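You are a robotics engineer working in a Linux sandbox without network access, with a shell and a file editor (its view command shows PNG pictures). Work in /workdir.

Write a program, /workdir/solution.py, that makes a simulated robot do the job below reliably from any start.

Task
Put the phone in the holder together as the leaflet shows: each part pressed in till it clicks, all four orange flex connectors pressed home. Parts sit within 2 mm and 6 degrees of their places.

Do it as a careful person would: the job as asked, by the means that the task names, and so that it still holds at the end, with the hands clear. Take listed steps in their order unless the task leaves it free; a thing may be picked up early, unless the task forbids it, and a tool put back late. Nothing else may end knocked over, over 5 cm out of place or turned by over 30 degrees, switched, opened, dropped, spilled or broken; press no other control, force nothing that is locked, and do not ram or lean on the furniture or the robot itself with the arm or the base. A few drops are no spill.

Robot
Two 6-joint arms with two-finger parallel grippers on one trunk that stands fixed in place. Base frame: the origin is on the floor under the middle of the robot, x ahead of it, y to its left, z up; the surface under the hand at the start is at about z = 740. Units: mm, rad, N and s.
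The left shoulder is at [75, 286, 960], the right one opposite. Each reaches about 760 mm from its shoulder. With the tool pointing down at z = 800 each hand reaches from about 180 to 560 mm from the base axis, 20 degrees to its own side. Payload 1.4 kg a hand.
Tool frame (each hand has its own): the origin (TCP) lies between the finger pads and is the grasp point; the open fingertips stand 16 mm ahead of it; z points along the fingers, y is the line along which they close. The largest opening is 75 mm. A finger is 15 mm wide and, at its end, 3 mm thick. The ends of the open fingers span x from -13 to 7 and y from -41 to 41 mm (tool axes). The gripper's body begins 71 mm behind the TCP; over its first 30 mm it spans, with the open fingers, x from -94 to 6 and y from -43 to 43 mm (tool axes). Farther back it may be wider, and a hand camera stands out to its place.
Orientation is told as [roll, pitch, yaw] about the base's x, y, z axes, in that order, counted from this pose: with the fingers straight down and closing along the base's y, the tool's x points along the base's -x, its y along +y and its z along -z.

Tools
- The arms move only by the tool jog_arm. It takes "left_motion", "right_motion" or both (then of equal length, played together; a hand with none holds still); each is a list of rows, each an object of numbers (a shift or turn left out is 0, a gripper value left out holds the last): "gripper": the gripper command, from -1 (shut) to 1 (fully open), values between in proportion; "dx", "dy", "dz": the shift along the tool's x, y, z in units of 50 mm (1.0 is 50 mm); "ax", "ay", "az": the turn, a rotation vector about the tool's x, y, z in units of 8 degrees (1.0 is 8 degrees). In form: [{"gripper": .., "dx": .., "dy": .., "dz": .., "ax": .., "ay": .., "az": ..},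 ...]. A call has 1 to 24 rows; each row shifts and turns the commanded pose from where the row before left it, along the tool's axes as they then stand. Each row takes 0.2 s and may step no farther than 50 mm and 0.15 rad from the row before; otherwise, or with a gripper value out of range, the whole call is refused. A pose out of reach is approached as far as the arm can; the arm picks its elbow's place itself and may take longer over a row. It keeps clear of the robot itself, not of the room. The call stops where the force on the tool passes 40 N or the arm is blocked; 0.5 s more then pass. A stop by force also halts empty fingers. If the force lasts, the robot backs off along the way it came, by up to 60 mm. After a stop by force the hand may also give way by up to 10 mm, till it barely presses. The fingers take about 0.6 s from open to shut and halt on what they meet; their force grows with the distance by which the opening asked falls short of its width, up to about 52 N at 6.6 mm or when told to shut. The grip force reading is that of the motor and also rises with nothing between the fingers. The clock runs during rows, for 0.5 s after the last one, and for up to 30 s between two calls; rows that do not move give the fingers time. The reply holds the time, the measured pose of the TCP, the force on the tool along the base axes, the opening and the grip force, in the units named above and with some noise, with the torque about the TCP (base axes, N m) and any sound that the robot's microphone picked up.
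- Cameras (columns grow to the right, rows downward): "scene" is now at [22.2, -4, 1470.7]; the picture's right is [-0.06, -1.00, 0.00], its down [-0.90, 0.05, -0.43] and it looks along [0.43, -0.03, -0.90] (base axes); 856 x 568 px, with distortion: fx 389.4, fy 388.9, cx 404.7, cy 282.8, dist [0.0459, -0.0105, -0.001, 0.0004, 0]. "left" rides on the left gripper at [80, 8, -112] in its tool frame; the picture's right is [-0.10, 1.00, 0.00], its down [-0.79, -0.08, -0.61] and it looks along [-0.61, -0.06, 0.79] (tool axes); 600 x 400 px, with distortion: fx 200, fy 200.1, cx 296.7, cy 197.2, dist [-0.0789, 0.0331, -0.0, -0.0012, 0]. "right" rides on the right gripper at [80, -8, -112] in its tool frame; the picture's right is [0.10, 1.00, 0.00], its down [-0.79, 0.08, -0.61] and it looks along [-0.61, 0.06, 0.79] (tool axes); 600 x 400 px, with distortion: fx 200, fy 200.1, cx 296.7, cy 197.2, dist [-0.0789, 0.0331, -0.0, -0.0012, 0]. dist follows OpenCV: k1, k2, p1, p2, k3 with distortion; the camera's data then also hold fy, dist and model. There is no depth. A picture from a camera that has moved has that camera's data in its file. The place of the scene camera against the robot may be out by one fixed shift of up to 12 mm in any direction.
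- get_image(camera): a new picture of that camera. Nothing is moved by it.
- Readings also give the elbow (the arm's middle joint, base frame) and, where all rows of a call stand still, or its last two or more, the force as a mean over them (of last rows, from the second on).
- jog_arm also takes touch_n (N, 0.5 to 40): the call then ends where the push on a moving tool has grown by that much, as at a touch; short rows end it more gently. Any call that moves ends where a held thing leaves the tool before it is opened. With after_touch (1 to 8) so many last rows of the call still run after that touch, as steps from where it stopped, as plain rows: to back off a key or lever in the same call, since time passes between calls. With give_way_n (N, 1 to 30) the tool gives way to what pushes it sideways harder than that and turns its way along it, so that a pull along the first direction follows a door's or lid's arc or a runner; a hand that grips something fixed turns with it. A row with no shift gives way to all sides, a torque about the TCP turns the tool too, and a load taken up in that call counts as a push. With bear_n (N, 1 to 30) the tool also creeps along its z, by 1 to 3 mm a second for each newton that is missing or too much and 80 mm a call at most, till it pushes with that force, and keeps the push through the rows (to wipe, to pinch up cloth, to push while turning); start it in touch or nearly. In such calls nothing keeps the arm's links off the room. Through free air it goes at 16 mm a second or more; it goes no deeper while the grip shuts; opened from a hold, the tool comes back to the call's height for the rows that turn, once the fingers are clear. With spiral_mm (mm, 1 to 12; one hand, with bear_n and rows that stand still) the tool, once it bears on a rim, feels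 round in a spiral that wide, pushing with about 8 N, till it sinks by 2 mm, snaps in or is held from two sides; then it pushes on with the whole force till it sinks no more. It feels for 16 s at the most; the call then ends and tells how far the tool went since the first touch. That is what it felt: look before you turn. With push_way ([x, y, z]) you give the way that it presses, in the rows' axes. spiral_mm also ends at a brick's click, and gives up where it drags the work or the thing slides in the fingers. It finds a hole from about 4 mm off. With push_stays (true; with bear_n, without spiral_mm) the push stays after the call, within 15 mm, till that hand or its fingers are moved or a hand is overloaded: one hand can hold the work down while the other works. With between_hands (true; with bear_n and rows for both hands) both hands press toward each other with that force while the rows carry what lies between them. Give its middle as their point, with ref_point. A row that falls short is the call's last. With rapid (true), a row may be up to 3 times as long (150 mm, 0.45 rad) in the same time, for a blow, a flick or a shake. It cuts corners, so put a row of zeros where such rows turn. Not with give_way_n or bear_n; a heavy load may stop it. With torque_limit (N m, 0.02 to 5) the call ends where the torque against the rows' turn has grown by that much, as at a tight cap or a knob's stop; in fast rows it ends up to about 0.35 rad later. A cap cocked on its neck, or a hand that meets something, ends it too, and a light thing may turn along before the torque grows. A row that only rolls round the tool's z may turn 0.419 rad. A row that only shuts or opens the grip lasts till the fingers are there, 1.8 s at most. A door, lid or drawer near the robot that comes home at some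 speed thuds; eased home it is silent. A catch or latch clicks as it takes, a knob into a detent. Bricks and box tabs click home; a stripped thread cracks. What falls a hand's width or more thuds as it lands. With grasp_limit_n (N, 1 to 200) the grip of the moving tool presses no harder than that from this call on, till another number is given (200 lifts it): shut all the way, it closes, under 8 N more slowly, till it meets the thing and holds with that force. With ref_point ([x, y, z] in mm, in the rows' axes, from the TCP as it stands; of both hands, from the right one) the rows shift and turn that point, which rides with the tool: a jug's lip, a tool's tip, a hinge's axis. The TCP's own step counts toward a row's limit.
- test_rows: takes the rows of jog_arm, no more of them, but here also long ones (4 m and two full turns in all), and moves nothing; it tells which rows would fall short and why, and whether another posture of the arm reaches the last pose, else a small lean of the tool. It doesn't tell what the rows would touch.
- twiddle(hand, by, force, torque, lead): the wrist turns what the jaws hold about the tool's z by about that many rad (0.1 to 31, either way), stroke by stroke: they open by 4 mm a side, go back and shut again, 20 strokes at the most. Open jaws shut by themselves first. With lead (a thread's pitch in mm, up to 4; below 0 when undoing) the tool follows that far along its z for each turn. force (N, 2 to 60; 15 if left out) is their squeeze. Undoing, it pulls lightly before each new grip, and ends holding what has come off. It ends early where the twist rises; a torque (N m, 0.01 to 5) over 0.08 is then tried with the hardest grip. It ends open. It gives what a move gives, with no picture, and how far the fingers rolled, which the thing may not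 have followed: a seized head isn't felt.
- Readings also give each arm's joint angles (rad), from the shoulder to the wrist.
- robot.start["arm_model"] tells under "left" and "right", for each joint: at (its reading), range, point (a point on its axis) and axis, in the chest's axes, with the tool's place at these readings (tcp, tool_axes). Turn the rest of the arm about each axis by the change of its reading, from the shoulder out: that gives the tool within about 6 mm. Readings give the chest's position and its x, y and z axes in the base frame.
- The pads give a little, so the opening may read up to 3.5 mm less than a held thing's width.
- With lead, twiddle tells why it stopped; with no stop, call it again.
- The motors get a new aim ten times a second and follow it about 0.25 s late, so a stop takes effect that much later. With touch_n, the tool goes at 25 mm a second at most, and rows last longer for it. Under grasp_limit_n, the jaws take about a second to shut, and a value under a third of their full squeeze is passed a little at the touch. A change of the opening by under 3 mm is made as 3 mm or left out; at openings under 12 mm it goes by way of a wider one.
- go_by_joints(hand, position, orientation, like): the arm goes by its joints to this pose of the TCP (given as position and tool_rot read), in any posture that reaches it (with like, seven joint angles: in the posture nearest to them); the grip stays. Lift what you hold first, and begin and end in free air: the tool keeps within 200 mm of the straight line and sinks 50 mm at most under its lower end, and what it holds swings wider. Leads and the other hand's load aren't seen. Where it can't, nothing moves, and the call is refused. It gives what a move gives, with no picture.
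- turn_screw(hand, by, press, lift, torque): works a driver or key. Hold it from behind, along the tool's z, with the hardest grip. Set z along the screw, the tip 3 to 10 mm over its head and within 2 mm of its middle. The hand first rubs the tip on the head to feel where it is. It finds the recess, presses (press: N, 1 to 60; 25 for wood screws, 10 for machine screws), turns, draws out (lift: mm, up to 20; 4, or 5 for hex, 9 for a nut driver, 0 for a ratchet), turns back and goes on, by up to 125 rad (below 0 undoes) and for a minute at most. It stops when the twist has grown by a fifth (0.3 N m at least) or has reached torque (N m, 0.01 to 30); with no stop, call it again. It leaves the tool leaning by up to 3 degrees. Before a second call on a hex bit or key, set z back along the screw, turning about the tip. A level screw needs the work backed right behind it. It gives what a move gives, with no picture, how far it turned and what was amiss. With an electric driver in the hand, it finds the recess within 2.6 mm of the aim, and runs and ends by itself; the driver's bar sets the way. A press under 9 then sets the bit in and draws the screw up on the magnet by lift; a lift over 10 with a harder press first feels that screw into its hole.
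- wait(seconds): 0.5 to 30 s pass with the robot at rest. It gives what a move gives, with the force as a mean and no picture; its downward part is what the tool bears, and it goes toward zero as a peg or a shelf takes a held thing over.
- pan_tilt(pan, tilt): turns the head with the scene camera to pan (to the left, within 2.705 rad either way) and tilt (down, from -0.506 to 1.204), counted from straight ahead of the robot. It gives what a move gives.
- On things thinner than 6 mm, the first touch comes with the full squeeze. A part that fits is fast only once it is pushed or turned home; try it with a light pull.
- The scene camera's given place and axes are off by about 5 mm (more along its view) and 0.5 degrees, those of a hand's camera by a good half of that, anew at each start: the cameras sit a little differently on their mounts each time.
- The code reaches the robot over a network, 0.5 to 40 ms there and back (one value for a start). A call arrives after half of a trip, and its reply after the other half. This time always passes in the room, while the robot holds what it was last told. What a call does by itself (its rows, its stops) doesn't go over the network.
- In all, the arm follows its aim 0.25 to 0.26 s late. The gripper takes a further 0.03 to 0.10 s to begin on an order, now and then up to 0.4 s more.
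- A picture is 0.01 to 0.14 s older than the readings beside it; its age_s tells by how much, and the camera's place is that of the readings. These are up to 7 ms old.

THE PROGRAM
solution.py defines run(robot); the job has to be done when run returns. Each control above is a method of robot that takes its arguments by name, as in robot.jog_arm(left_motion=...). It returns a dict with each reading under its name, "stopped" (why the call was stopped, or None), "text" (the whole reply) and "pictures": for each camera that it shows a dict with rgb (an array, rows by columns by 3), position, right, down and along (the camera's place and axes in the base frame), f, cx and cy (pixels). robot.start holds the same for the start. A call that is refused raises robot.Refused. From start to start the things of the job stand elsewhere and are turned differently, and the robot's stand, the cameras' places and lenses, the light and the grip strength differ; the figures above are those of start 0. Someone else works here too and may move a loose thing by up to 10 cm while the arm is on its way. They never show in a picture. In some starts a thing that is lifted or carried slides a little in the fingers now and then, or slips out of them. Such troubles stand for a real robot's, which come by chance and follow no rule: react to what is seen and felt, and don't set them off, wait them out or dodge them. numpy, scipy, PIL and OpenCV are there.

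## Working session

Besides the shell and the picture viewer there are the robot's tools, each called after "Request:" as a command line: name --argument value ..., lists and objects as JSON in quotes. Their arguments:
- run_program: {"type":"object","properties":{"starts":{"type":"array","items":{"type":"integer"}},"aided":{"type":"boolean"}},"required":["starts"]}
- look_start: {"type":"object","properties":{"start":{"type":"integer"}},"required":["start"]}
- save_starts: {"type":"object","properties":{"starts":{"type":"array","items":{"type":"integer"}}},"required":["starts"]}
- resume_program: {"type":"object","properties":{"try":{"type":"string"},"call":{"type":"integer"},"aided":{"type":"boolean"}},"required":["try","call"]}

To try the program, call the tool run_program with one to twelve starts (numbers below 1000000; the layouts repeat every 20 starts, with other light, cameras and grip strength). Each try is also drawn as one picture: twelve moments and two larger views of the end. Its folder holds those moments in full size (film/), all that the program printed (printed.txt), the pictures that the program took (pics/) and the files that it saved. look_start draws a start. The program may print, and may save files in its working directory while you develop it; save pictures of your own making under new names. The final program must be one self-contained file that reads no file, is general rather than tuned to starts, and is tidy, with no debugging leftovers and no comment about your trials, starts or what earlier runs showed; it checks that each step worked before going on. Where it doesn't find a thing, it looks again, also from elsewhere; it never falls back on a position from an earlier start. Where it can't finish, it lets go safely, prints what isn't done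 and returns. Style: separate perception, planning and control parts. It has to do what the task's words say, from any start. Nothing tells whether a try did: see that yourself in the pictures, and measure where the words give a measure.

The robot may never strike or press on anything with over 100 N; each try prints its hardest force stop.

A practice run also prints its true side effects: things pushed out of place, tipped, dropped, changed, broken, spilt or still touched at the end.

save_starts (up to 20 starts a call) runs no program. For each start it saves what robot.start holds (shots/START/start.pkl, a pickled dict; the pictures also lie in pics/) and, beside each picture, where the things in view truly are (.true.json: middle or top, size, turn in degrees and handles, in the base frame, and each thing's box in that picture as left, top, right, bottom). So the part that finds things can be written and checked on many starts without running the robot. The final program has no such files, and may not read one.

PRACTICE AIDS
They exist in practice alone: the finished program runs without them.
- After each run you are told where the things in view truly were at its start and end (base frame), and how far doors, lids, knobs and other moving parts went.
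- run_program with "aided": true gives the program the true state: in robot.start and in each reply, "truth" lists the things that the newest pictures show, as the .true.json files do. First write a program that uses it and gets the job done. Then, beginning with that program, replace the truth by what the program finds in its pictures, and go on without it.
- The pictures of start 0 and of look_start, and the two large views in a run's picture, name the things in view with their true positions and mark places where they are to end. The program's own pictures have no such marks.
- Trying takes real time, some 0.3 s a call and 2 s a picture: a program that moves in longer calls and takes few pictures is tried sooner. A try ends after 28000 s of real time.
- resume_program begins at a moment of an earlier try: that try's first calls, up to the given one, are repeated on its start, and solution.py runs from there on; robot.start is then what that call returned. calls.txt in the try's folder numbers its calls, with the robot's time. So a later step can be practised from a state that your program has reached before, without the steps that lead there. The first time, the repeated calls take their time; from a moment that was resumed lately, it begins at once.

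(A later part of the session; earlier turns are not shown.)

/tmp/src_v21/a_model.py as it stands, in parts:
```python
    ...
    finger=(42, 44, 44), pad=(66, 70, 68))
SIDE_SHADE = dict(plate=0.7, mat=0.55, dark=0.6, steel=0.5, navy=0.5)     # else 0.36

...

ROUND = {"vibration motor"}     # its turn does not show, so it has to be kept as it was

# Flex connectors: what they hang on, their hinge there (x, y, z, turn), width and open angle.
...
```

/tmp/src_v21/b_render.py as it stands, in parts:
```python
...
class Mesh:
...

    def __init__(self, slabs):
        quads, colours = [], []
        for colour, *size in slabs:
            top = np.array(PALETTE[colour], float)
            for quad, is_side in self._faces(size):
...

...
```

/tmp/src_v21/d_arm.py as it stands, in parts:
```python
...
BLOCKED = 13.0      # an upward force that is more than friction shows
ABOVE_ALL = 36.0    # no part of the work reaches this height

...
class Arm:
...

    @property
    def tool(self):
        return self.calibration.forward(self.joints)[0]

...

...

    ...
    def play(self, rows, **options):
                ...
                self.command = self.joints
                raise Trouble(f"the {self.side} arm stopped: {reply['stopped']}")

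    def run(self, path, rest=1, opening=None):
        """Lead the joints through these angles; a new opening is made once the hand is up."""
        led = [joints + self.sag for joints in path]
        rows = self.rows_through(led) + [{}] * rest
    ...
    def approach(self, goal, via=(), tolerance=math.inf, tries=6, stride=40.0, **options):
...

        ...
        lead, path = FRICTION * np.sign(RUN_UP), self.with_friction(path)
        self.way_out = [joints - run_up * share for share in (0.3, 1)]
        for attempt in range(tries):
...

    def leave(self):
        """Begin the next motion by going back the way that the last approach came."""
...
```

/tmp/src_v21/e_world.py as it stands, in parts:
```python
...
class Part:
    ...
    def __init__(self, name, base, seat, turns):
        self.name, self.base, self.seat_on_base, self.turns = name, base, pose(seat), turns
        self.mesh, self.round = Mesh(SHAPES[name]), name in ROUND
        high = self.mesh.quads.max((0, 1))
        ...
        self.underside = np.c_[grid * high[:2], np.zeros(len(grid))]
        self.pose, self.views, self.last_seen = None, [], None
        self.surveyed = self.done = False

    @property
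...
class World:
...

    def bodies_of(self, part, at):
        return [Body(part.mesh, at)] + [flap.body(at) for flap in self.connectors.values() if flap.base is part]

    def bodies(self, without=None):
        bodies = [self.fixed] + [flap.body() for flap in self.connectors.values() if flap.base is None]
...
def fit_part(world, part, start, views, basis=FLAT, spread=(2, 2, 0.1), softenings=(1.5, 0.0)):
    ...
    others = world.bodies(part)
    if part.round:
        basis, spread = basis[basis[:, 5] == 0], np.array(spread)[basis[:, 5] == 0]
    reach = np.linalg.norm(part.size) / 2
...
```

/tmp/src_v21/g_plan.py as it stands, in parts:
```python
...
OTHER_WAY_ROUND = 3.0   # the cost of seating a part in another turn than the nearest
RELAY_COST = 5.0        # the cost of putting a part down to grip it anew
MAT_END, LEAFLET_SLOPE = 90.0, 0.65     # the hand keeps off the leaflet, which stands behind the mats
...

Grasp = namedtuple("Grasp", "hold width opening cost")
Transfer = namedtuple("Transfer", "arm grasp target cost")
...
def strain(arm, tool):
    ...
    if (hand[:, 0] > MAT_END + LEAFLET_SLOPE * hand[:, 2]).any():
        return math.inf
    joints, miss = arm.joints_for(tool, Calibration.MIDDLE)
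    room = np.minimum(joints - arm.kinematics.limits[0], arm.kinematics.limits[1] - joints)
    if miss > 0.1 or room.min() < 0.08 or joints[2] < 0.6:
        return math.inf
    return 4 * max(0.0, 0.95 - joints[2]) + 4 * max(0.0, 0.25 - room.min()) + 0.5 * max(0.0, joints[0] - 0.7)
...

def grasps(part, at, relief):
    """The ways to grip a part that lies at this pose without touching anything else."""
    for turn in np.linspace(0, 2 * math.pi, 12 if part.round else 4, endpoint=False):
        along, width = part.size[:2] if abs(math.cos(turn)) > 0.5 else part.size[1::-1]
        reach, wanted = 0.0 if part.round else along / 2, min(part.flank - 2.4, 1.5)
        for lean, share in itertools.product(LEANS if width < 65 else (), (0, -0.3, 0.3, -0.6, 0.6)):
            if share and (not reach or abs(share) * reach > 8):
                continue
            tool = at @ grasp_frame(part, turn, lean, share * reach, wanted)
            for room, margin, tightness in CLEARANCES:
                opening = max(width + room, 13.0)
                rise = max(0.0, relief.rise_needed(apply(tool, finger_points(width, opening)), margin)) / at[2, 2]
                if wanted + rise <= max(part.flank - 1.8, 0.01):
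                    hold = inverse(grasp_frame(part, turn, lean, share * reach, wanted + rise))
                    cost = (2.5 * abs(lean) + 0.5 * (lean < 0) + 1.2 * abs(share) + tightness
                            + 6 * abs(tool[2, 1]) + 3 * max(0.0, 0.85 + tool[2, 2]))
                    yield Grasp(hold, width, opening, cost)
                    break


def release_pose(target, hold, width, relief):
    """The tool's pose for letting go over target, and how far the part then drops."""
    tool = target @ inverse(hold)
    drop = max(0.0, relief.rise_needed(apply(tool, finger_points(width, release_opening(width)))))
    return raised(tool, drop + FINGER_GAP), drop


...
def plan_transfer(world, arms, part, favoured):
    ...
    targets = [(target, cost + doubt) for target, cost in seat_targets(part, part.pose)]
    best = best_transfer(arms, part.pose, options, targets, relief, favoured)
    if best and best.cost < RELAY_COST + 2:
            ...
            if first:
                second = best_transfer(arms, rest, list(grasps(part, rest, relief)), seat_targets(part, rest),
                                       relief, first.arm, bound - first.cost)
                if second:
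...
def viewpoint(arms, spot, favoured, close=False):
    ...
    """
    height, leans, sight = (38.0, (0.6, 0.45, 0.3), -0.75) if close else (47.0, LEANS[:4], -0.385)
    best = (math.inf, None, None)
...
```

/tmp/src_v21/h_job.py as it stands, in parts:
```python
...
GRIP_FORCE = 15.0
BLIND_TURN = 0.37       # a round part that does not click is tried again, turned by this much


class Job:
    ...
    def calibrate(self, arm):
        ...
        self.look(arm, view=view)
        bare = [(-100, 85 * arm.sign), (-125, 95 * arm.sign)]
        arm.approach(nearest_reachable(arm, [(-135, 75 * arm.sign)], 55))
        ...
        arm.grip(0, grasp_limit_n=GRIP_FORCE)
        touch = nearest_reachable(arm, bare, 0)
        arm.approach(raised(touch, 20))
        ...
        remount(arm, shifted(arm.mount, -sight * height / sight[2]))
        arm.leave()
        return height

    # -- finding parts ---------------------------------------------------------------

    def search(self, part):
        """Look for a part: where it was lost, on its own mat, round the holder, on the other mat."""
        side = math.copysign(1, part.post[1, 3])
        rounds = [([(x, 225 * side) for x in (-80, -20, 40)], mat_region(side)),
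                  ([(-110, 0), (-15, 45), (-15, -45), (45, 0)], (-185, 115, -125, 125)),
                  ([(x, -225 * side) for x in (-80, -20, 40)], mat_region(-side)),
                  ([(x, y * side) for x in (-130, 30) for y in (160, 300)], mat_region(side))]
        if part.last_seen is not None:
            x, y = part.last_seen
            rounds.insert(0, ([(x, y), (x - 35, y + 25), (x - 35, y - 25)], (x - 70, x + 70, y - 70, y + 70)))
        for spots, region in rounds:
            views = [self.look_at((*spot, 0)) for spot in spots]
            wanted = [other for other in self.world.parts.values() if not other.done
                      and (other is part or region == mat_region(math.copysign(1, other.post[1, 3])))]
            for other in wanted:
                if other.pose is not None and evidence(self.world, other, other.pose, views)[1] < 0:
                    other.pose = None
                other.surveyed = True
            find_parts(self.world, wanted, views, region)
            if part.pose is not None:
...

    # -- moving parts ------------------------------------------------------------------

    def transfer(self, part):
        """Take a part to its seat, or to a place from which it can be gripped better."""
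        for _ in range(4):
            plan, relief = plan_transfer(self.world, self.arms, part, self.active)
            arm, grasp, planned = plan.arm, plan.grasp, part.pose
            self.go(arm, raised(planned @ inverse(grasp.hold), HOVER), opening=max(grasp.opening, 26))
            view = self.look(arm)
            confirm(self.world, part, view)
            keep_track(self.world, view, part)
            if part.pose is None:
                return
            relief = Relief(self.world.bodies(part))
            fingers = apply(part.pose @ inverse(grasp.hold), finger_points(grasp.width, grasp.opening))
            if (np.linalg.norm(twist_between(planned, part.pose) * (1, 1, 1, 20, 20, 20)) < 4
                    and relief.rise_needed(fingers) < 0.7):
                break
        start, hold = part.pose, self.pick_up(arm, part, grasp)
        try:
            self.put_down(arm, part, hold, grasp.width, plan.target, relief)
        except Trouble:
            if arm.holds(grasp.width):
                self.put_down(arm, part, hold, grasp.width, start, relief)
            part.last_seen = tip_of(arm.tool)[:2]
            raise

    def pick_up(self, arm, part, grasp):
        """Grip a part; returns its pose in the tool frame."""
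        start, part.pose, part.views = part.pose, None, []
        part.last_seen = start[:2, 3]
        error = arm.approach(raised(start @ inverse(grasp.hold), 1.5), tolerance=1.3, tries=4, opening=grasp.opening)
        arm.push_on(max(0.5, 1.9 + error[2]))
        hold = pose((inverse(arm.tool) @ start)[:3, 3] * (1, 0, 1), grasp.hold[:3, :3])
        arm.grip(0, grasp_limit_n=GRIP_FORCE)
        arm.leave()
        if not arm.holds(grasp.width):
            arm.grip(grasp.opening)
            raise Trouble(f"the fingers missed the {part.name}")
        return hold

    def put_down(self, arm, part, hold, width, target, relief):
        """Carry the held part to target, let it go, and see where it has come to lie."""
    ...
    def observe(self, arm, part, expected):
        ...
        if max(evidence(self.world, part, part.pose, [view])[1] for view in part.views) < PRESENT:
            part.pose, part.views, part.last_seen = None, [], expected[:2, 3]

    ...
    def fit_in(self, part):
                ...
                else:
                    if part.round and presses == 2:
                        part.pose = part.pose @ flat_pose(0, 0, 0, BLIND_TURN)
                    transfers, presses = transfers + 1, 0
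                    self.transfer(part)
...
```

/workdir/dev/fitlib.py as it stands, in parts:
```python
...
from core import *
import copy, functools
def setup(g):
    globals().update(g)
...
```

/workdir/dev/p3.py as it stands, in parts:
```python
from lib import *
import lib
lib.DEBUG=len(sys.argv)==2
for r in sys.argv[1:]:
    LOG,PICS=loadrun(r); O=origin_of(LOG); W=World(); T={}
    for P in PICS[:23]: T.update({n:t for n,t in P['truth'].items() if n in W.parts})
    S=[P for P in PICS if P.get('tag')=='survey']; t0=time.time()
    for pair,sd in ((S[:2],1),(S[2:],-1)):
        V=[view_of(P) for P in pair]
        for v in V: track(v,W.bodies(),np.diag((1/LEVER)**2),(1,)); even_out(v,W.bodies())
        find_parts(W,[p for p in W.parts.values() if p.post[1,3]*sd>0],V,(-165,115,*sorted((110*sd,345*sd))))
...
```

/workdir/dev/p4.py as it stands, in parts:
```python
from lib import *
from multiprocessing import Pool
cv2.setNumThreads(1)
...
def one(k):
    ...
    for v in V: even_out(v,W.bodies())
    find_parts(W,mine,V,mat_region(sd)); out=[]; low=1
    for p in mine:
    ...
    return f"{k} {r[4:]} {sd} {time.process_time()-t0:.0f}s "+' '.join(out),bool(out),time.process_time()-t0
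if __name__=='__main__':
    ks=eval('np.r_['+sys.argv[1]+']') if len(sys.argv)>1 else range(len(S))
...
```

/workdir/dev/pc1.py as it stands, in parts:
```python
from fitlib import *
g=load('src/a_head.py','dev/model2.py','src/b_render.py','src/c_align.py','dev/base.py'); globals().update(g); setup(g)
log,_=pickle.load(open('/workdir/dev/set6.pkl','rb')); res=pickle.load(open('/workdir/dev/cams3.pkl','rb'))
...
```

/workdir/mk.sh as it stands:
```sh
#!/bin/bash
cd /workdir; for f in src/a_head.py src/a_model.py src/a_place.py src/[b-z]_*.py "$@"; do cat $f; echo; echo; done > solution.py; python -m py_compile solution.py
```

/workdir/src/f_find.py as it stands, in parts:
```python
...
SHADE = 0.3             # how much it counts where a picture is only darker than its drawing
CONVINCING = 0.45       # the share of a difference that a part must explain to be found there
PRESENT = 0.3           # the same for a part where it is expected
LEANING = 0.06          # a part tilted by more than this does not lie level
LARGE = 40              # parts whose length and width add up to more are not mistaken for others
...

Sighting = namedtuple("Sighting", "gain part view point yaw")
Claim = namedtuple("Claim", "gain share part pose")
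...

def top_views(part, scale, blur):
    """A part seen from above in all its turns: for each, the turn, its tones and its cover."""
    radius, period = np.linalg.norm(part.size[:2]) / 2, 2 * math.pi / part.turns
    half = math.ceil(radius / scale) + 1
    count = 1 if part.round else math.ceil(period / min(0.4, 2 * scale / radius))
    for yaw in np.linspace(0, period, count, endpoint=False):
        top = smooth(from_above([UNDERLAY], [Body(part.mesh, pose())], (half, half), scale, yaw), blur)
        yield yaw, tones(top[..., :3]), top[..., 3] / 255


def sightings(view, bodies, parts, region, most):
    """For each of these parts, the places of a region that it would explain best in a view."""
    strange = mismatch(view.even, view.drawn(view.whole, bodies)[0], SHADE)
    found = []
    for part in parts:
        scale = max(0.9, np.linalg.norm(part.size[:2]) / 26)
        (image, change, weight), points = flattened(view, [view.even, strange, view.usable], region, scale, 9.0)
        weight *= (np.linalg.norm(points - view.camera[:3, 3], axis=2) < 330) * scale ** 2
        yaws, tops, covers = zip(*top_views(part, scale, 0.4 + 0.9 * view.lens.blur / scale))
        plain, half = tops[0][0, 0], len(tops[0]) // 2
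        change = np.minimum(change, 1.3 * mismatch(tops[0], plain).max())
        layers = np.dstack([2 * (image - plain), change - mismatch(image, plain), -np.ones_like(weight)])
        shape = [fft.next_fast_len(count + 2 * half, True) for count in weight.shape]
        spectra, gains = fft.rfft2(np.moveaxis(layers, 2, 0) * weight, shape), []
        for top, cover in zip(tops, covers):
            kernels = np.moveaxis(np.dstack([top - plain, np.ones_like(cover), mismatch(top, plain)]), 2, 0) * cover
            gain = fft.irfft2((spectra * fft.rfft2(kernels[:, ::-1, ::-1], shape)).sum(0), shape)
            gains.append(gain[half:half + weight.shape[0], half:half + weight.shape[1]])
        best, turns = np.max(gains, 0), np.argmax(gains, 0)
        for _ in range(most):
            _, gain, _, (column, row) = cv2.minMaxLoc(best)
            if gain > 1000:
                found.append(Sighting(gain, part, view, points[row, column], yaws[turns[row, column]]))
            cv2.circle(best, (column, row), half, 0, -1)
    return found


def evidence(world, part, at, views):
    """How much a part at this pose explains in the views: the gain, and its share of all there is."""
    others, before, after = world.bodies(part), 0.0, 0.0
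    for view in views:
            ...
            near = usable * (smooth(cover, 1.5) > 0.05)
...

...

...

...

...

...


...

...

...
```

View /tmp/a.png

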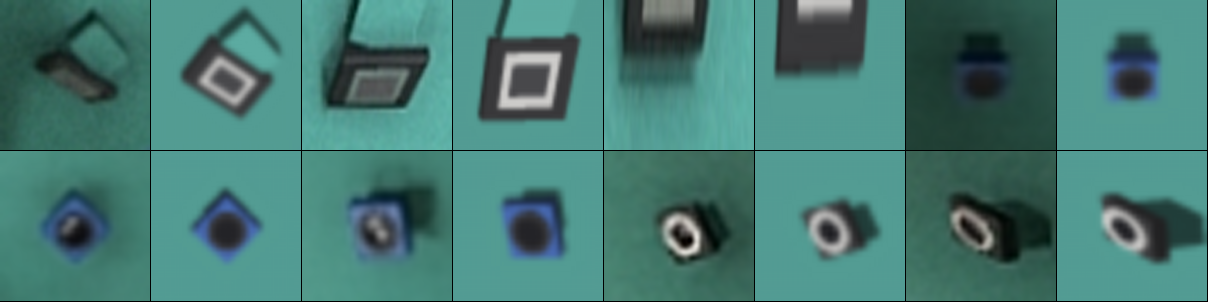

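```bash
cd /workdir/dev && python - <<'EOF'
from ed import *
sub('a_model.py','SIDE_SHADE = dict(','SHINY = {"metal", "tin", "copper", "brass"}     # these look dull or bright with the angle of view\nSIDE_SHADE = dict(')
sub('a_model.py','ROUND = {"vibration motor"}     # its turn does not show, so it has to be kept as it was','ROUND = {"vibration motor"}\nFAINT = {"selfie camera"}       # its corners do not show against the dark frame')
sub('b_render.py','def __init__(self, slabs):','def __init__(self, slabs, shine=1.0):')
sub('b_render.py','top = np.array(PALETTE[colour], float)','top = np.array(PALETTE[colour], float) * (shine if colour in SHINY else 1)')
sub('e_world.py','self.mesh, self.round = Mesh(SHAPES[name]), name in ROUND','self.mesh, self.dull_mesh = Mesh(SHAPES[name]), Mesh(SHAPES[name], 0.5)\n        self.round, self.faint = name in ROUND, name in FAINT')
cut('e_world.py','    def bodies_of(','    def bodies(','''    def bodies_of(self, part, at, dull=False):
        flaps = [flap.body(at) for flap in self.connectors.values() if flap.base is part]
        return [Body(part.dull_mesh if dull else part.mesh, at)] + flaps

''')
cut('f_find.py','def top_views(','def evidence(','''def top_views(part, scale, blur):
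    """A part seen from above in all its turns: for each, the turn, its tones and its cover."""
    radius, period = np.linalg.norm(part.size[:2]) / 2, 2 * math.pi / part.turns
    half, body = math.ceil(radius / scale) + 1, Body(Mesh(SHAPES[part.name], 0.85), pose())
    count = 1 if part.round else math.ceil(period / min(0.4, 2 * scale / radius))
    for yaw in np.linspace(0, period, count, endpoint=False):
        top = smooth(from_above([UNDERLAY], [body], (half, half), scale, yaw), blur)
        yield yaw, tones(top[..., :3]), top[..., 3] / 255


def peaks(scores, radius, most):
    """The highest scores of a map that lie a radius apart, each with its cell."""
    for _ in range(most):
        _, score, _, (column, row) = cv2.minMaxLoc(scores)
        if score > 1000:
            yield score, (row, column)
        cv2.circle(scores, (column, row), radius, 0, -1)


def strangeness(view, bodies, region, scale):
    """A view laid flat on a region: its tones, how they differ from the bodies', their weight, the points."""
    strange = mismatch(view.even, view.drawn(view.whole, bodies)[0], SHADE)
    (image, change, weight), points = flattened(view, [view.even, strange, view.usable], region, scale, 9.0)
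    return image, change, weight * (np.linalg.norm(points - view.camera[:3, 3], axis=2) < 330) * scale ** 2, points


def likenesses(view, bodies, part, region, most):
    """The places of a region where a view shows something most like the part lying level."""
    scale = max(0.9, np.linalg.norm(part.size[:2]) / 26)
    image, change, weight, points = strangeness(view, bodies, region, scale)
    yaws, tops, covers = zip(*top_views(part, scale, 0.4 + 0.9 * view.lens.blur / scale))
    plain, half = tops[0][0, 0], len(tops[0]) // 2
    change = np.minimum(change, 1.3 * mismatch(tops[0], plain).max())
    layers = np.dstack([2 * (image - plain), change - mismatch(image, plain), -np.ones_like(weight)])
    shape = [fft.next_fast_len(count + 2 * half, True) for count in weight.shape]
    spectra, gains = fft.rfft2(np.moveaxis(layers, 2, 0) * weight, shape), []
    for top, cover in zip(tops, covers):
        kernels = np.moveaxis(np.dstack([top - plain, np.ones_like(cover), mismatch(top, plain)]), 2, 0) * cover
        gain = fft.irfft2((spectra * fft.rfft2(kernels[:, ::-1, ::-1], shape)).sum(0), shape)
        gains.append(gain[half:half + weight.shape[0], half:half + weight.shape[1]])
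    turns = np.argmax(gains, 0)
    return [Sighting(gain, part, view, points[cell], [yaws[turns[cell]]])
            for gain, cell in peaks(np.max(gains, 0), half, most)]


def oddities(view, bodies, part, region, most):
    """The places of a region where a view shows anything unknown of about the part's size."""
    _, change, weight, points = strangeness(view, bodies, region, 1.0)
    size, period = np.linalg.norm(part.size[:2]), 2 * math.pi / part.turns
    yaws = [0.0] if part.round else np.arange(0, period - 0.1, math.pi / 6)
    return [Sighting(gain, part, view, points[cell], yaws)
            for gain, cell in peaks(smooth(np.minimum(change, 5000) * weight, size / 4) * 10, round(size), most)]


''')
cut('f_find.py','            drawn, cover = view.drawn(window, others, world.bodies_of(part, at))','            before +=','''            drawn, cover = view.drawn(window, others, world.bodies_of(part, at))
            near = usable * (smooth(cover, 1.5) > 0.05)
            dulling = view.drawn(window, others, world.bodies_of(part, at, dull=True))[0] - drawn
            for change, low, high in ((dulling, -0.6, 1.1), (np.dstack([cover] * 3), -20, 30)):
                weighed = change * usable[..., None]
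                drawn += change * np.clip(((seen - drawn) * weighed).sum() / ((change * weighed).sum() + 3), low, high)
''')
cut('f_find.py','def settle(','def clash(','''def settle(world, part, relief, views, eye, point, yaws):
    """The pose that explains the views best for a part seen at point, with its evidence."""
    best = Claim(0.0, 0.0, part, None)
    for way in (way for yaw in yaws for way in ways_to_lie(relief, part, eye, point, yaw)):
        at = refined(world, part, relief, way, views)
        gain, share = evidence(world, part, at, views)
        gain *= 1 if can_rest(relief, part, at) else 0.85
        if gain > best.gain:
            best = Claim(gain, share, part, at)
    return best


def claims(world, sightings, views):
    """The poses that the views bear out, among those that the sightings suggest."""
    relief, tried = Relief(world.bodies()), []
    for sighting in sorted(sightings, key=lambda sighting: -sighting.gain):
        gain, part, view, point, yaws = sighting
        near = [s for s in tried if np.linalg.norm(s.point - point) < max(7, s.part.size[:2].min() / 2)]
        if sum(s.part is part for s in near) < 2 and all(gain > 0.25 * s.gain for s in near):
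            tried.append(sighting)
            claim = settle(world, part, relief, views, view.camera[:3, 3], point, yaws)
            if claim.share > CONVINCING:
                yield claim


''')
cut('f_find.py','def find_parts(','def confirm(','''def find_parts(world, parts, views, region, thorough=True):
    """Look for these parts in the views: the large ones, the small ones, then whatever is left over."""
    for limit, spot in ((LARGE, likenesses), (0, likenesses), (0, oddities))[:2 + thorough]:
        missing = [part for part in parts if part.pose is None and part.size[:2].sum() > limit]
        most, bodies = min(len(missing) + 1, 6 if spot is likenesses else 3), world.bodies()
        sightings = [s for part in missing for view in views for s in spot(view, bodies, part, region, most)]
        for claim in best_together(list(claims(world, sightings, views))):
            claim.part.pose, claim.part.views = claim.pose, list(views)


''')
sub('f_find.py','"gain part view point yaw"','"gain part view point yaws"')
sub('f_find.py','top, yaw_of(part.pose)).pose','top, [yaw_of(part.pose)]).pose')
sub('f_find.py','[view], mat_region(side))','[view], mat_region(side), False)')
sub('f_find.py','''    relief, tried = Relief(world.bodies()), []
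''','''    relief, tried = Relief(world.bodies()) if sightings else None, []
''')
EOF
python - <<'EOF'
s=open('/workdir/dev/p4.py').read()
s=s.replace("    find_parts(W,mine,V,mat_region(sd)); out=[]; low=1","""    import lib
    ALL=[]; old=lib.settle
    def spy(*a):
        c=old(*a); ALL.append(c); return c
    lib.settle=spy
    find_parts(W,mine,V,mat_region(sd)); out=[]; low=1; lib.settle=old
    true=[Claim(0,0,p,p.pose) for p in mine if p.pose is not None]
    free=[c for c in ALL if c.pose is not None and c.share>0.2 and not any(clash(c._replace(part=copy.copy(c.part)),t) for t in true)]
    if free: c=max(free,key=lambda c:c.share); out.append(f'[false {c.part.name[:5]} {c.share:.2f} {rnd(c.pose[:3,3],0)}]')""").replace("from multi","import copy\nfrom multi").replace("s<0.5","s<0.6")
open('/workdir/dev/p4.py','w').write(s)
EOF
OMP_NUM_THREADS=1 python p4.py
```

```text
0 start100 1 24s selfi:0.79 e[0 0 0] y-8 t0/0
2 start111 1 33s selfi:0.50 e[0 -1 0] y0 t0/0 earpi:0.60 e[0 1 0] y4 t43/38 wide-:0.56 e[0 0 0] y0 t0/0
3 start111 -1 43s louds:0.79 e[-1 1 0] y1 t4/0
4 start103 1 28s selfi:0.84 e[0 0 0] y11 t0/0
7 start101 1 32s selfi:0.59 e[0 0 0] y1 t0/0 wide-:0.55 e[0 0 0] y0 t0/0
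8 start101 -1 37s [false speak 0.38 [85, -292, 6]]
9 start121 1 26s selfi:0.51 e[0 0 0] y15 t0/0 wide-:0.48 e[0 0 0] y0 t0/0
10 start121 -1 34s [false speak 0.35 [84, -292, 7]]
12 start104 1 35s [false logic 0.30 [101, 277, -1]]
15 start107 -1 25s [false speak 0.22 [86, -289, 8]]
16 start108 1 22s wide-:0.59 e[0 0 0] y-0 t0/0
17 start108 -1 77s louds:0.67 e[0 0 -1] y-1 t44/40
18 start109 1 26s [false camer 0.35 [99, 280, 4]]
20 start171 1 36s selfi:0.59 e[0 -1 0] y1 t0/0 earpi:0.66 e[0 1 0] y5 t43/38 wide-:0.54 e[0 0 0] y1 t0/0
21 cases, mean time 31.3
```

```bash
cd /workdir/dev && cat > p6.py <<'EOF'
from lib import *
import lib
from multiprocessing import Pool
cv2.setNumThreads(1)
def one(a):
    r,nm=a; LOG,PICS=loadrun(r); PP=[P for P in PICS if P['tag'][0]=='put' and P['tag'][1].startswith(nm)][:1]; W=world_of(PP[0]); V=[view_of(P) for P in PP]
    for v in V: even_out(v,W.bodies())
    small=[p for p in W.parts.values() if p.size[:2].sum()<=LARGE and (p.pose is None or abs(p.pose[1,3])>110)]
    for p in small: p.pose=None
    lib.CONVINCING=0.25; B=W.bodies()
    S=[s for p in small for v in V for s in likenesses(v,B,p,(-185,115,-115,115),3)]
    return r[4:]+' '+nm+' '+' '.join(f'{c.part.name[:5]} {c.share:.2f} {rnd(c.pose[:3,3],0)}'.replace(', ',' ') for c in sorted(claims(W,S,V),key=lambda c:-c.share)[:5])
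if __name__=='__main__':
    with Pool(2) as p: print(*p.map(one,[(r,n) for r in ('021_start104','021_start107','021_start109','020_start121') for n in ('light','logic','port')],1),sep='\n')
EOF
OMP_NUM_THREADS=1 python p6.py; python - <<'EOF'
from lib import *
LOG,PICS=loadrun('021_start109'); V=[view_of(P) for P in PICS if P['tag'][0] in('put','cal','held') and P['parts']['logic board'] is None or P['tag'][0] in ('put','flap')][:40]
a=ortho(V,pose((0,0,13.6)),(62,108),0.25); W=World()
show([tick(a,(62,108),0.25)],s=1)
EOF
```

```text
start104 light 
start104 logic tin s 0.54 [-21 -42 19] earph 0.34 [-22 -41 17] tin s 0.29 [19 -45 17] earph 0.27 [-18 -41 17] tin s 0.26 [-12 -36 20]
start104 port 
start107 light 
start107 logic 
start107 port 
start109 light 
start109 logic 
start109 port 
start121 light 
start121 logic tin s 0.81 [111 64 0] tin s 0.73 [113 50 0] tin s 0.67 [115 40 0] earph 0.58 [110 53 0] earph 0.58 [108 64 0]
start121 port 
```

View /tmp/a.png

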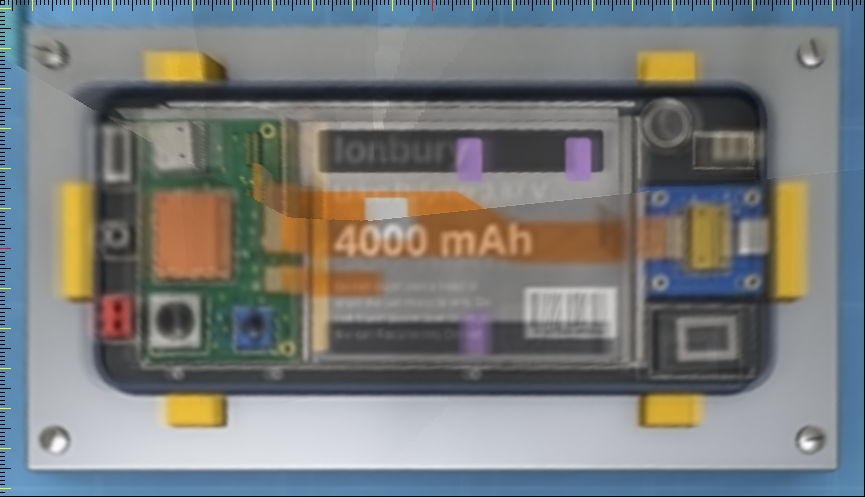

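```bash
cd /workdir/dev && grep -v ">>" ../runs/021_start108/notes.txt | cut -c1-130 | sed -n 72,86p; cat > p7.py <<'EOF'
from lib import *
# shares at hover / put for all logged views with the present evidence measure
from collections import defaultdict
from multiprocessing import Pool
cv2.setNumThreads(1)
def one(f):
    r=f.split('/')[-2]; LOG,PICS=pickle.load(open(f,'rb')); O=origin_of([('',)],r); out=[]
    for i,P in enumerate(PICS):
        k,n=P['tag']
        if k in('hover','put') and n in P['truth'] and n in POSTS and P['truth'][n]['tilt']<3:
            W=world_of(P); p=W.parts[n]; v=view_of(P); t=tpose(P['truth'][n],O)
            if p.pose is None or np.linalg.norm((p.pose-t)[:3,3])>3: continue
            even_out(v,W.bodies()); at=fit_part(W,p,p.pose,[v]); out.append((k,n,evidence(W,p,at,[v])[1],r[9:],i))
    return out
if __name__=='__main__':
    with Pool(2) as p: R=sum(p.map(one,[f for f in sorted(glob.glob('/workdir/runs/0*/log.pkl')) if int(f.split('/')[-2][:3])>=int(sys.argv[1])],1),[])
    for n in POSTS:
        print(n[:8],*[f"{k} med {np.median([a[2] for a in R if a[:2]==(k,n)]):.2f} low "+' '.join(f'{a[2]:.2f}({a[3]}/{a[4]})' for a in sorted((a for a in R if a[:2]==(k,n)),key=lambda a:a[2])[:2]) for k in('hover','put')])
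EOF
OMP_NUM_THREADS=1 python p7.py 17
```

```text
508 c323 p66 TROUBLE the fingers missed the vibration motor
519 c331 p69 search vibration motor ['vibra'] [-111.7 -286.9 9.9] T[-0.3 -0.1 0.6] y0 t0/0
522 c333 p70 hover vibratio [-111.7 -286.9 9.9] [0 0 0 0] 0.73 T[-0.3 -0.1 0.6] y0 t0/0
530 c340 p70 TROUBLE the fingers missed the vibration motor
550 c354 p76 search vibration motor ['vibra', 'louds'] [-112 -286.8 9.9] T[0 -0.2 0.6] y0 t0/0
556 c356 p77 GONE vibration motor T[0 -0.2 0.6] y0 t0/0
565 c362 p80 search vibration motor ['vibra'] [-112 -286.9 9.9] T[0 -0.1 0.6] y0 t0/0
569 c364 p81 GONE vibration motor T[0 -0.1 0.6] y0 t0/0
579 c370 p84 search vibration motor ['vibra'] [-112 -286.9 9.9] T[0 -0.1 0.6] y0 t0/0
583 c372 p85 GONE vibration motor T[0 -0.1 0.6] y0 t0/0
593 c378 p88 search vibration motor ['vibra'] [-112 -287 9.9] T[0 0 0.6] y0 t0/0
597 c380 p89 GONE vibration motor T[0 0 0.6] y0 t0/0
606 c386 p92 search vibration motor ['vibra'] [-112 -287 9.9] T[0 0 0.6] y0 t0/0
610 c388 p93 GONE vibration motor T[0 0 0.6] y0 t0/0
620 c394 p96 search vibration motor ['vibra'] [-112 -286.9 9.9] T[0 -0.1 0.6] y0 t0/0
light se hover med 0.91 low 0.67(104/17) 0.71(121/17) put med 0.81 low 0.68(104/19) 0.68(121/23)
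selfie c hover med 0.67 low 0.31(107/20) 0.47(107/24) put med 0.67 low 0.43(104/25) 0.44(107/40)
earpiece hover med 0.80 low 0.40(121/31) 0.54(101/19) put med 0.83 low -0.03(121/33) 0.35(101/21)
logic bo hover med 0.74 low 0.63(121/37) 0.71(101/23) put med 0.79 low 0.71(121/39) 0.72(101/25)
tin shie hover med 0.93 low 0.82(103/30) 0.91(121/40) put med 0.91 low 0.89(121/48) 0.90(120/37)
copper s hover med 0.98 low 0.95(101/29) 0.96(103/33) put med 0.93 low 0.91(120/40) 0.91(101/31)
wide-ang hover med 0.71 low 0.64(120/41) 0.68(121/53) put med 0.87 low 0.84(107/55) 0.85(121/55)
main cam hover med 0.87 low 0.80(107/56) 0.83(120/44) put med 0.83 low 0.71(101/37) 0.74(107/58)
camera c hover med 0.94 low 0.89(121/109) 0.90(104/87) put med 0.79 low 0.57(121/111) 0.77(109/82)
port boa hover med 0.64 low 0.56(107/65) 0.56(108/40) put med 0.73 low 0.52(121/64) 0.56(104/56)
brass sh hover med 0.94 low -0.60(101/45) 0.92(104/60) put med 0.88 low 0.78(121/67) 0.80(121/69)
vibratio hover med 0.72 low 0.00(108/77) 0.00(108/81) put med 0.79 low 0.48(121/72) 0.51(121/73)
earphone hover med 0.90 low 0.60(121/80) 0.76(121/74) put med 0.84 low 0.59(121/82) 0.61(121/79)
loudspea hover med 0.85 low 0.75(121/86) 0.84(107/79) put med 0.77 low 0.60(121/88) 0.74(104/72)
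pouch ba hover med 0.85 low 0.71(121/95) 0.82(104/79) put med 0.83 low 0.79(103/68) 0.79(104/81)
speaker  hover med 0.94 low 0.79(121/106) 0.87(121/103) put med 0.89 low 0.79(121/108) 0.81(121/105)
```

```bash
cd /workdir/dev && python - <<'EOF'
from lib import *
ims=[]
for r,i in (('021_start108',77),('019_start101',45),('020_start121',33),('021_start107',20)):
    LOG,PICS=loadrun(r); P=PICS[i]; v=view_of(P); W=world_of(P); p=W.parts[P['tag'][1]]; even_out(v,W.bodies())
    w=v.window(apply(p.pose,p.box),22); print(w,rnd(v.camera[:3,3]-p.pose[:3,3]),P['opening'])
    ims+=[cv2.resize(a,(170,170),interpolation=cv2.INTER_CUBIC) for a in (crop(v.image*(0.6+0.4*v.usable[...,None]),w),smooth(draw(v.lens,v.camera,w,W.bodies(),overlay=v.fingers)[...,:3],v.lens.blur))]
show(ims,s=1,cols=8)
EOF
```

```text
None [-0.1, 55.9, 188.4] 31.3Traceback (most recent call last):
  File "<stdin>", line 6, in <module>
  File "/workdir/src/b_render.py", line 247, in crop
    return image[window[1]:window[3], window[0]:window[2]]
                 ~~~~~~^^^
TypeError: 'NoneType' object is not subscriptable
```

View /tmp/a.png

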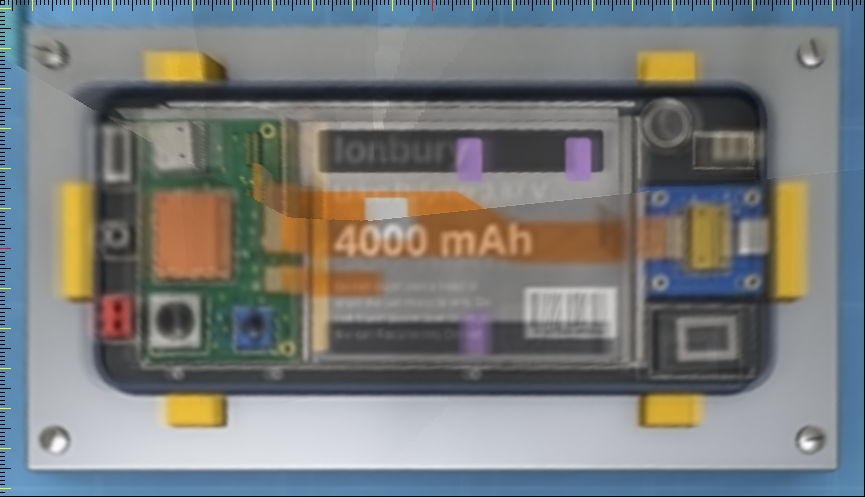

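```bash
cd /workdir/dev && rm /tmp/a.png; python - <<'EOF'
from lib import *
ims=[]
for r,i in (('019_start101',45),('020_start121',33),('021_start107',20),('021_start107',18)):
    LOG,PICS=loadrun(r); P=PICS[i]; v=view_of(P); W=world_of(P); p=W.parts[P['tag'][1]]; even_out(v,W.bodies())
    w=v.window(apply(p.pose,p.box),14); print(P['tag'],w,rnd(v.camera[:3,3]-p.pose[:3,3]),P['opening'])
    ims+=[cv2.resize(a,(170,170),interpolation=cv2.INTER_CUBIC) for a in (crop(v.image*(0.6+0.4*v.usable[...,None]),w),smooth(draw(v.lens,v.camera,w,W.bodies(),overlay=v.fingers)[...,:3],v.lens.blur))]
show(ims,s=1,cols=8)
EOF
```

```text
['hover', 'brass shield'] (277, 132, 320, 177) [-95.8, 73.9, 96.7] 25.6
['put', 'earpiece'] (273, 136, 320, 175) [-6.4, -120.6, 96.1] 30.2
['hover', 'selfie camera'] (281, 150, 318, 188) [-7.7, 57.9, 152.7] 27.1
['put', 'selfie camera'] (279, 147, 316, 185) [-78.2, 6.7, 142.9] 29.7
```

View /tmp/a.png

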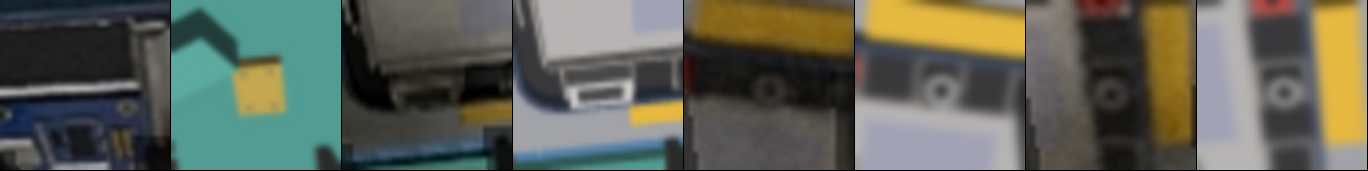

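```bash
cd /workdir/dev && python - <<'EOF'
from ed import *
# --- resynchronise after clipped moves
sub('d_arm.py','''                raise Trouble(f"the {self.side} arm stopped: {reply['stopped']}")
''','''                raise Trouble(f"the {self.side} arm stopped: {reply['stopped']}")
            if "out of reach" in reply["text"]:
                self.command = self.joints + self.sag
                raise Trouble(f"the {self.side} arm fell short")
''')
cut('d_arm.py','        self.way_out = [joints - run_up','    def leave(','''        self.way_out, sag = [joints - run_up * share for share in (0.3, 1)], self.sag
        for attempt in range(tries):
            self.run(path + [joints + lead - run_up * share for share in (1, 1, 2 / 3, 1 / 3, 0)], **options)
            error = tip_of(self.tool) - tip_of(goal)
            if self.force[2] > BLOCKED and error[2] > 0.5:
                self.sag = sag
                raise Trouble(f"the {self.side} hand has come down on something")
            if self.force[2] < BLOCKED:
                self.sag = self.sag + (joints - self.joints) * (0.9 if np.linalg.norm(error) > 2 else 0.5)
            else:
                self.sag = self.sag - 0.25 * run_up
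            if np.linalg.norm(error * (1, 1, 0.7)) < tolerance * (1 + 0.25 * max(0, attempt - 2)):
                return error
            path = self.with_friction(self.way_out)
        if np.linalg.norm(error) > ASTRAY:
            self.sag, self.command = sag, self.joints + sag
            raise Trouble(f"the {self.side} hand does not get to {tip_of(goal).round()}")
        return error

''')
sub('d_arm.py','ABOVE_ALL = 36.0 ','ASTRAY = 4.0        # a hand that keeps missing its goal by this much is held back by something\nABOVE_ALL = 36.0 ')
# --- the robot's own body
sub('g_plan.py','''Grasp = namedtuple("Grasp", "hold width opening cost")''','''BODY_FRONT, BODY_TOP = 192.0, 872.0     # the hand and its camera keep off the robot's own stand
CAMERA_AT = (80, 0, -112)

Grasp = namedtuple("Grasp", "hold width opening cost at_end")''')
sub('g_plan.py','''        return math.inf
    return 4 * max(0.0, 0.95''','''        return math.inf
    x, _, z = apply(arm.kinematics.forward(joints)[0], [CAMERA_AT, (6, 43, -71), (6, -43, -71)]).T
    if ((x < BODY_FRONT) & (z < BODY_TOP)).any():
        return math.inf
    return 4 * max(0.0, 0.95''')
sub('g_plan.py','(0.6, 0.45, 0.3), -0.75)','(0.6, 0.45, 0.3, 0.15, 0.0), -0.75)')
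sub('h_job.py','bare = [(-100, 85 * arm.sign), (-125, 95 * arm.sign)]','bare = [(x, y * arm.sign) for x, y in ((-100, 85), (-125, 95), (-88, 100))]')
sub('h_job.py','touch = nearest_reachable(arm, bare, 0)','touch = raised(nearest_reachable(arm, bare, -5), 5)')
sub('h_job.py','        arm.leave()\n        return height\n','        arm.leave()\n')
# --- grips at a part's very end
cut('g_plan.py','def grasps(','def release_pose(','''def grasps(part, at, relief):
    """The ways to grip a part that lies at this pose without touching anything else."""
    for turn in np.linspace(0, 2 * math.pi, 12 if part.round else 4, endpoint=False):
        along, width = part.size[:2] if abs(math.cos(turn)) > 0.5 else part.size[1::-1]
        reach, wanted = along / 2, min(part.flank - 2.4, 1.5)
        shares = [share for share in (0.3, 0.6) if share * reach <= 8 and not part.round]
        shares += [1 + 1.5 / reach] * (reach < 12) * (not part.round) + [0.6] * part.round
        for lean, share in itertools.product(LEANS if width < 65 else (), [0] + shares + [-s for s in shares]):
            at_end = abs(share) > (0.1 if part.round else 0.7)
            if at_end and lean:
                continue
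            tool = at @ grasp_frame(part, turn, lean, share * reach, wanted)
            for room, margin, tightness in CLEARANCES:
                opening = max(width + room, 13.0)
                rise = max(0.0, relief.rise_needed(apply(tool, finger_points(width, opening)), margin)) / at[2, 2]
                if wanted + rise <= max(part.flank - 1.8, 0.01):
                    hold = inverse(grasp_frame(part, turn, lean, share * reach, wanted + rise))
                    cost = (2.5 * abs(lean) + 0.5 * (lean < 0) + 1.2 * abs(share) + 2 * at_end + tightness
                            + 6 * abs(tool[2, 1]) + 3 * max(0.0, 0.85 + tool[2, 2]))
                    cost += sum(MISHAP_COST * (np.linalg.norm(twist_between(tool, failed) * (1, 1, 0, 30, 30, 30)) < 6)
                                for failed in part.mishaps)
                    yield Grasp(hold, width, opening, cost, at_end)
                    break


''')
sub('g_plan.py','RELAY_COST = 5.0 ','MISHAP_COST = 1.5       # the cost of a grip like one that has failed\nRELAY_COST = 5.0 ')
sub('g_plan.py','best = best_transfer(arms, part.pose, options, targets, relief, favoured)','best = best_transfer(arms, part.pose, [grasp for grasp in options if not grasp.at_end], targets, relief, favoured)')
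sub('g_plan.py','''                second = best_transfer(arms, rest, list(grasps(part, rest, relief)), seat_targets(part, rest),
                                       relief, first.arm, bound - first.cost)''','''                firm = [grasp for grasp in grasps(part, rest, relief) if not grasp.at_end]
                second = best_transfer(arms, rest, firm, seat_targets(part, rest), relief, first.arm, bound - first.cost)''')
sub('e_world.py','''        self.pose, self.views, self.last_seen = None, [], None
''','''        self.pose, self.views, self.last_seen = None, [], None
        self.mishaps = []       # the tool's poses at grips that have failed
''')
sub('e_world.py','''    @property
    def over_seat(self):''','''    def lose(self, near=None):
        """Forget where the part is; near tells where to look first."""
        self.pose, self.views, self.last_seen = None, [], None if near is None else near[:2]

    def ruled_out(self, at):
        """Whether the fingers have tried there time and again, and found nothing."""
        return sum(np.linalg.norm((tip_of(failed) - at[:3, 3])[:2]) < 10 for failed in self.mishaps) >= 3

    @property
    def over_seat(self):''')
sub('e_world.py','    if part.round:\n        basis, spread','    if part.round or part.faint and start[2, 3] > FLOOR - 1:\n        basis, spread')
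sub('f_find.py','            if claim.share > CONVINCING:','            if claim.share > FOUND and not part.ruled_out(claim.pose):')
cut('f_find.py','CONVINCING = ','LEANING = ','''CONVINCING = 0.45       # the share of a difference that a part must explain to leave no doubt
FOUND = 0.35            # the same for a part to be found at a new place
PRESENT = 0.25          # the same for a part where it is expected
''')
sub('f_find.py','(-185, 115, 108, 365) if side > 0 else (-185, 115, -365, -108)','(-185, 100, 108, 375) if side > 0 else (-185, 100, -375, -108)')
sub('f_find.py','''    part.pose, part.views = (at, views) if evidence(world, part, at, [view])[1] > PRESENT else (None, [])
''','''    part.pose, part.views = at, views
    if evidence(world, part, at, [view])[1] < PRESENT:
        part.lose(at[:2, 3] if part.over_seat else None)
''')
sub('f_find.py','''                part.pose, part.views = None, []
    side''','''                part.lose()
    side''')
sub('h_job.py','BLIND_TURN = 0.37       # a round part that does not click is tried again, turned by this much\n','')
sub('h_job.py','''                    if part.round and presses == 2:
                        part.pose = part.pose @ flat_pose(0, 0, 0, BLIND_TURN)
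''','')
cut('h_job.py','    def search(','    # -- moving parts','''    def search(self, part):
        """Look for a part: where it was lost, on its own mat, round the holder, on the other mat."""
        side = math.copysign(1, part.post[1, 3])
        rounds = [([(x, 225 * side) for x in (-80, -20, 40)], mat_region(side)),
                  ([(-110, 0), (-15, 45), (-15, -45), (45, 0)], (-185, 100, -125, 125)),
                  ([(x, -225 * side) for x in (-80, -20, 40)], mat_region(-side)),
                  ([(x, y * side) for x in (-130, 30) for y in (160, 300)], mat_region(side))]
        if part.last_seen is not None:
            x, y = part.last_seen
            near = (max(x - 70, -185), min(x + 70, 100), y - 70, y + 70)
            rounds.insert(0, ([(x, y), (x - 35, y + 25), (x - 35, y - 25)], near))
        for spots, region in rounds:
            survey(self.world, part, [self.look_at((*spot, 0)) for spot in spots], region)
            if part.pose is not None:
                return
        part.mishaps.clear()
        raise Trouble(f"the {part.name} is not to be found")

''')
sub('f_find.py','def confirm(','''def survey(world, part, views, region):
    """Look for a part in a region; on a mat, for all that belong there, whatever was known of them."""
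    wanted = [other for other in world.parts.values() if not other.done
              and (other is part or region == mat_region(math.copysign(1, other.post[1, 3])))]
    known = {other: other.pose for other in wanted
             if other.pose is not None and evidence(world, other, other.pose, views)[1] >= 0}
    for other in wanted:
        other.surveyed = True
        if other not in known or other.size[:2].sum() <= LARGE:
            other.pose = None
    find_parts(world, wanted, views, region)
    for other, at in known.items():
        rivals = [Claim(0, 0, rival, rival.pose) for rival in wanted if rival.pose is not None]
        if not any(clash(Claim(0, 0, other, at), rival) for rival in rivals):
            other.pose = at


def confirm(''')
cut('h_job.py','    def transfer(','    def put_down(','''    def transfer(self, part):
        """Take a part to its seat, or to a place from which it can be gripped better."""
        try:
            plan, relief = self.hover_over(part)
            start, hold = part.pose, self.pick_up(plan.arm, part, plan.grasp)
        except Trouble:
            if part.pose is not None:
                part.lose(part.pose[:2, 3] if len(part.mishaps) % 2 or abs(part.pose[1, 3]) < 125 else None)
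            raise
        arm, width = plan.arm, plan.grasp.width
        part.lose(start[:2, 3])
        try:
            self.put_down(arm, part, hold, width, plan.target, relief)
        except Trouble:
            part.lose(tip_of(arm.tool))
            if arm.holds(width):
                self.put_down(arm, part, hold, width, start, relief)
            raise

    def hover_over(self, part):
        """Plan a transfer, and see from just over the part that the plan still holds."""
        for _ in range(4):
            plan, relief = plan_transfer(self.world, self.arms, part, self.active)
            arm, grasp, planned = plan.arm, plan.grasp, part.pose
            self.go(arm, raised(planned @ inverse(grasp.hold), HOVER), opening=max(grasp.opening, 26))
            view = self.look(arm)
            confirm(self.world, part, view)
            keep_track(self.world, view, part)
            if part.pose is None:
                raise Trouble(f"the {part.name} is no longer where it was")
            relief = Relief(self.world.bodies(part))
            fingers = apply(part.pose @ inverse(grasp.hold), finger_points(grasp.width, grasp.opening))
            if (np.linalg.norm(twist_between(planned, part.pose) * (1, 1, 1, 20, 20, 20)) < 4
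                    and relief.rise_needed(fingers) < 0.7):
                break
        return plan, relief

    def pick_up(self, arm, part, grasp):
        """Grip a part; returns its pose in the tool frame."""
        tool = part.pose @ inverse(grasp.hold)
        part.mishaps.append(tool)
        error = arm.approach(raised(tool, 1.5), tolerance=1.3, tries=4, opening=grasp.opening)
        arm.push_on(max(0.5, 1.9 + error[2]))
        hold = pose((inverse(arm.tool) @ part.pose)[:3, 3] * (1, 0, 1), grasp.hold[:3, :3])
        arm.grip(0, grasp_limit_n=GRIP_FORCE)
        arm.leave()
        if not arm.holds(grasp.width):
            arm.grip(grasp.opening)
            raise Trouble(f"the fingers missed the {part.name}")
        part.mishaps.clear()
        return hold

''')
sub('h_job.py','            part.pose, part.views, part.last_seen = None, [], expected[:2, 3]','            part.lose(expected[:2, 3])')
EOF
grep -n "last_seen" ../src/*.py; cat pl1.py
```

```text
../src/e_world.py:26:        self.pose, self.views, self.last_seen = None, [], None
../src/e_world.py:36:        self.pose, self.views, self.last_seen = None, [], None if near is None else near[:2]
../src/h_job.py:105:        if part.last_seen is not None:
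../src/h_job.py:106:            x, y = part.last_seen
from lib import *
L=[(376,0),(526,100),(376,0),(376,100),(476,-50),(426,100),(376,150),(426,50),(376,100),(376,-50),(476,0),(476,100),(376,100),(476,50),(426,100),(476,50),(476,0),(426,50),(476,-50),(476,0)]
def truth_all(k):
    T={}
    for f in glob.glob(f'/workdir/shots/{k}/pics/*.true.json'):
        for t in json.load(open(f))['things']: T[t['name']]=t
    return T
if __name__=='__main__':
  for k in map(int,sys.argv[1:]):
    S=pickle.load(open(f'/workdir/shots/{k}/start.pkl','rb'))
    class R: start=S
    A=[Arm(R,s) for s in('left','right')]; W=World(); T=truth_all(k)
    for a in A: a.calibration=Calibration(a.kinematics,pose((*L[k],740)))
        if n in T and not T[n]['tilt']:
            t=T[n]; z=t['foot_top_z'][0]-740+('cover' in n); p.pose=flat_pose(t['centre'][0]-L[k][0],t['centre'][1]-L[k][1],z,math.radians(t['yaw']+90))
    fav=A[0]; print('== layout',k,L[k])
        if n=='pouch battery':
            for c in list(W.connectors.values())[:3]: c.angle=0
        if n=='speaker cover': W.connectors['battery connector'].angle=0
        while p.pose is not None:
            t0=time.time()
            try: m,rel=plan_transfer(W,A,p,fav)
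            except Trouble as e: print(e); break
            fav=m.arm; g=inverse(m.grasp.hold); r,drop=release_pose(m.target,m.grasp.hold,m.grasp.width,rel)
            print(f'{n:18}',m.arm.side[0],'from',rnd(p.pose[:3,3],0),'to',rnd(m.target[:3,3],0),rnd(math.degrees(yaw_of(m.target)),0),'yaw',rnd(math.degrees(yaw_of(r@pose(axes=TOOL_DOWN))),0),'lean',rnd(-math.asin(g[2,0]),2),'tip',rnd(tip_of(g)),'open',m.grasp.opening,'drop',rnd(drop),'cost',rnd(m.cost),'t',rnd(time.time()-t0))
            p.pose=raised(m.target,-0.3)
            if np.linalg.norm(m.target[:2,3]-p.seat[:2,3])<1: break
        p.pose=p.seat
```

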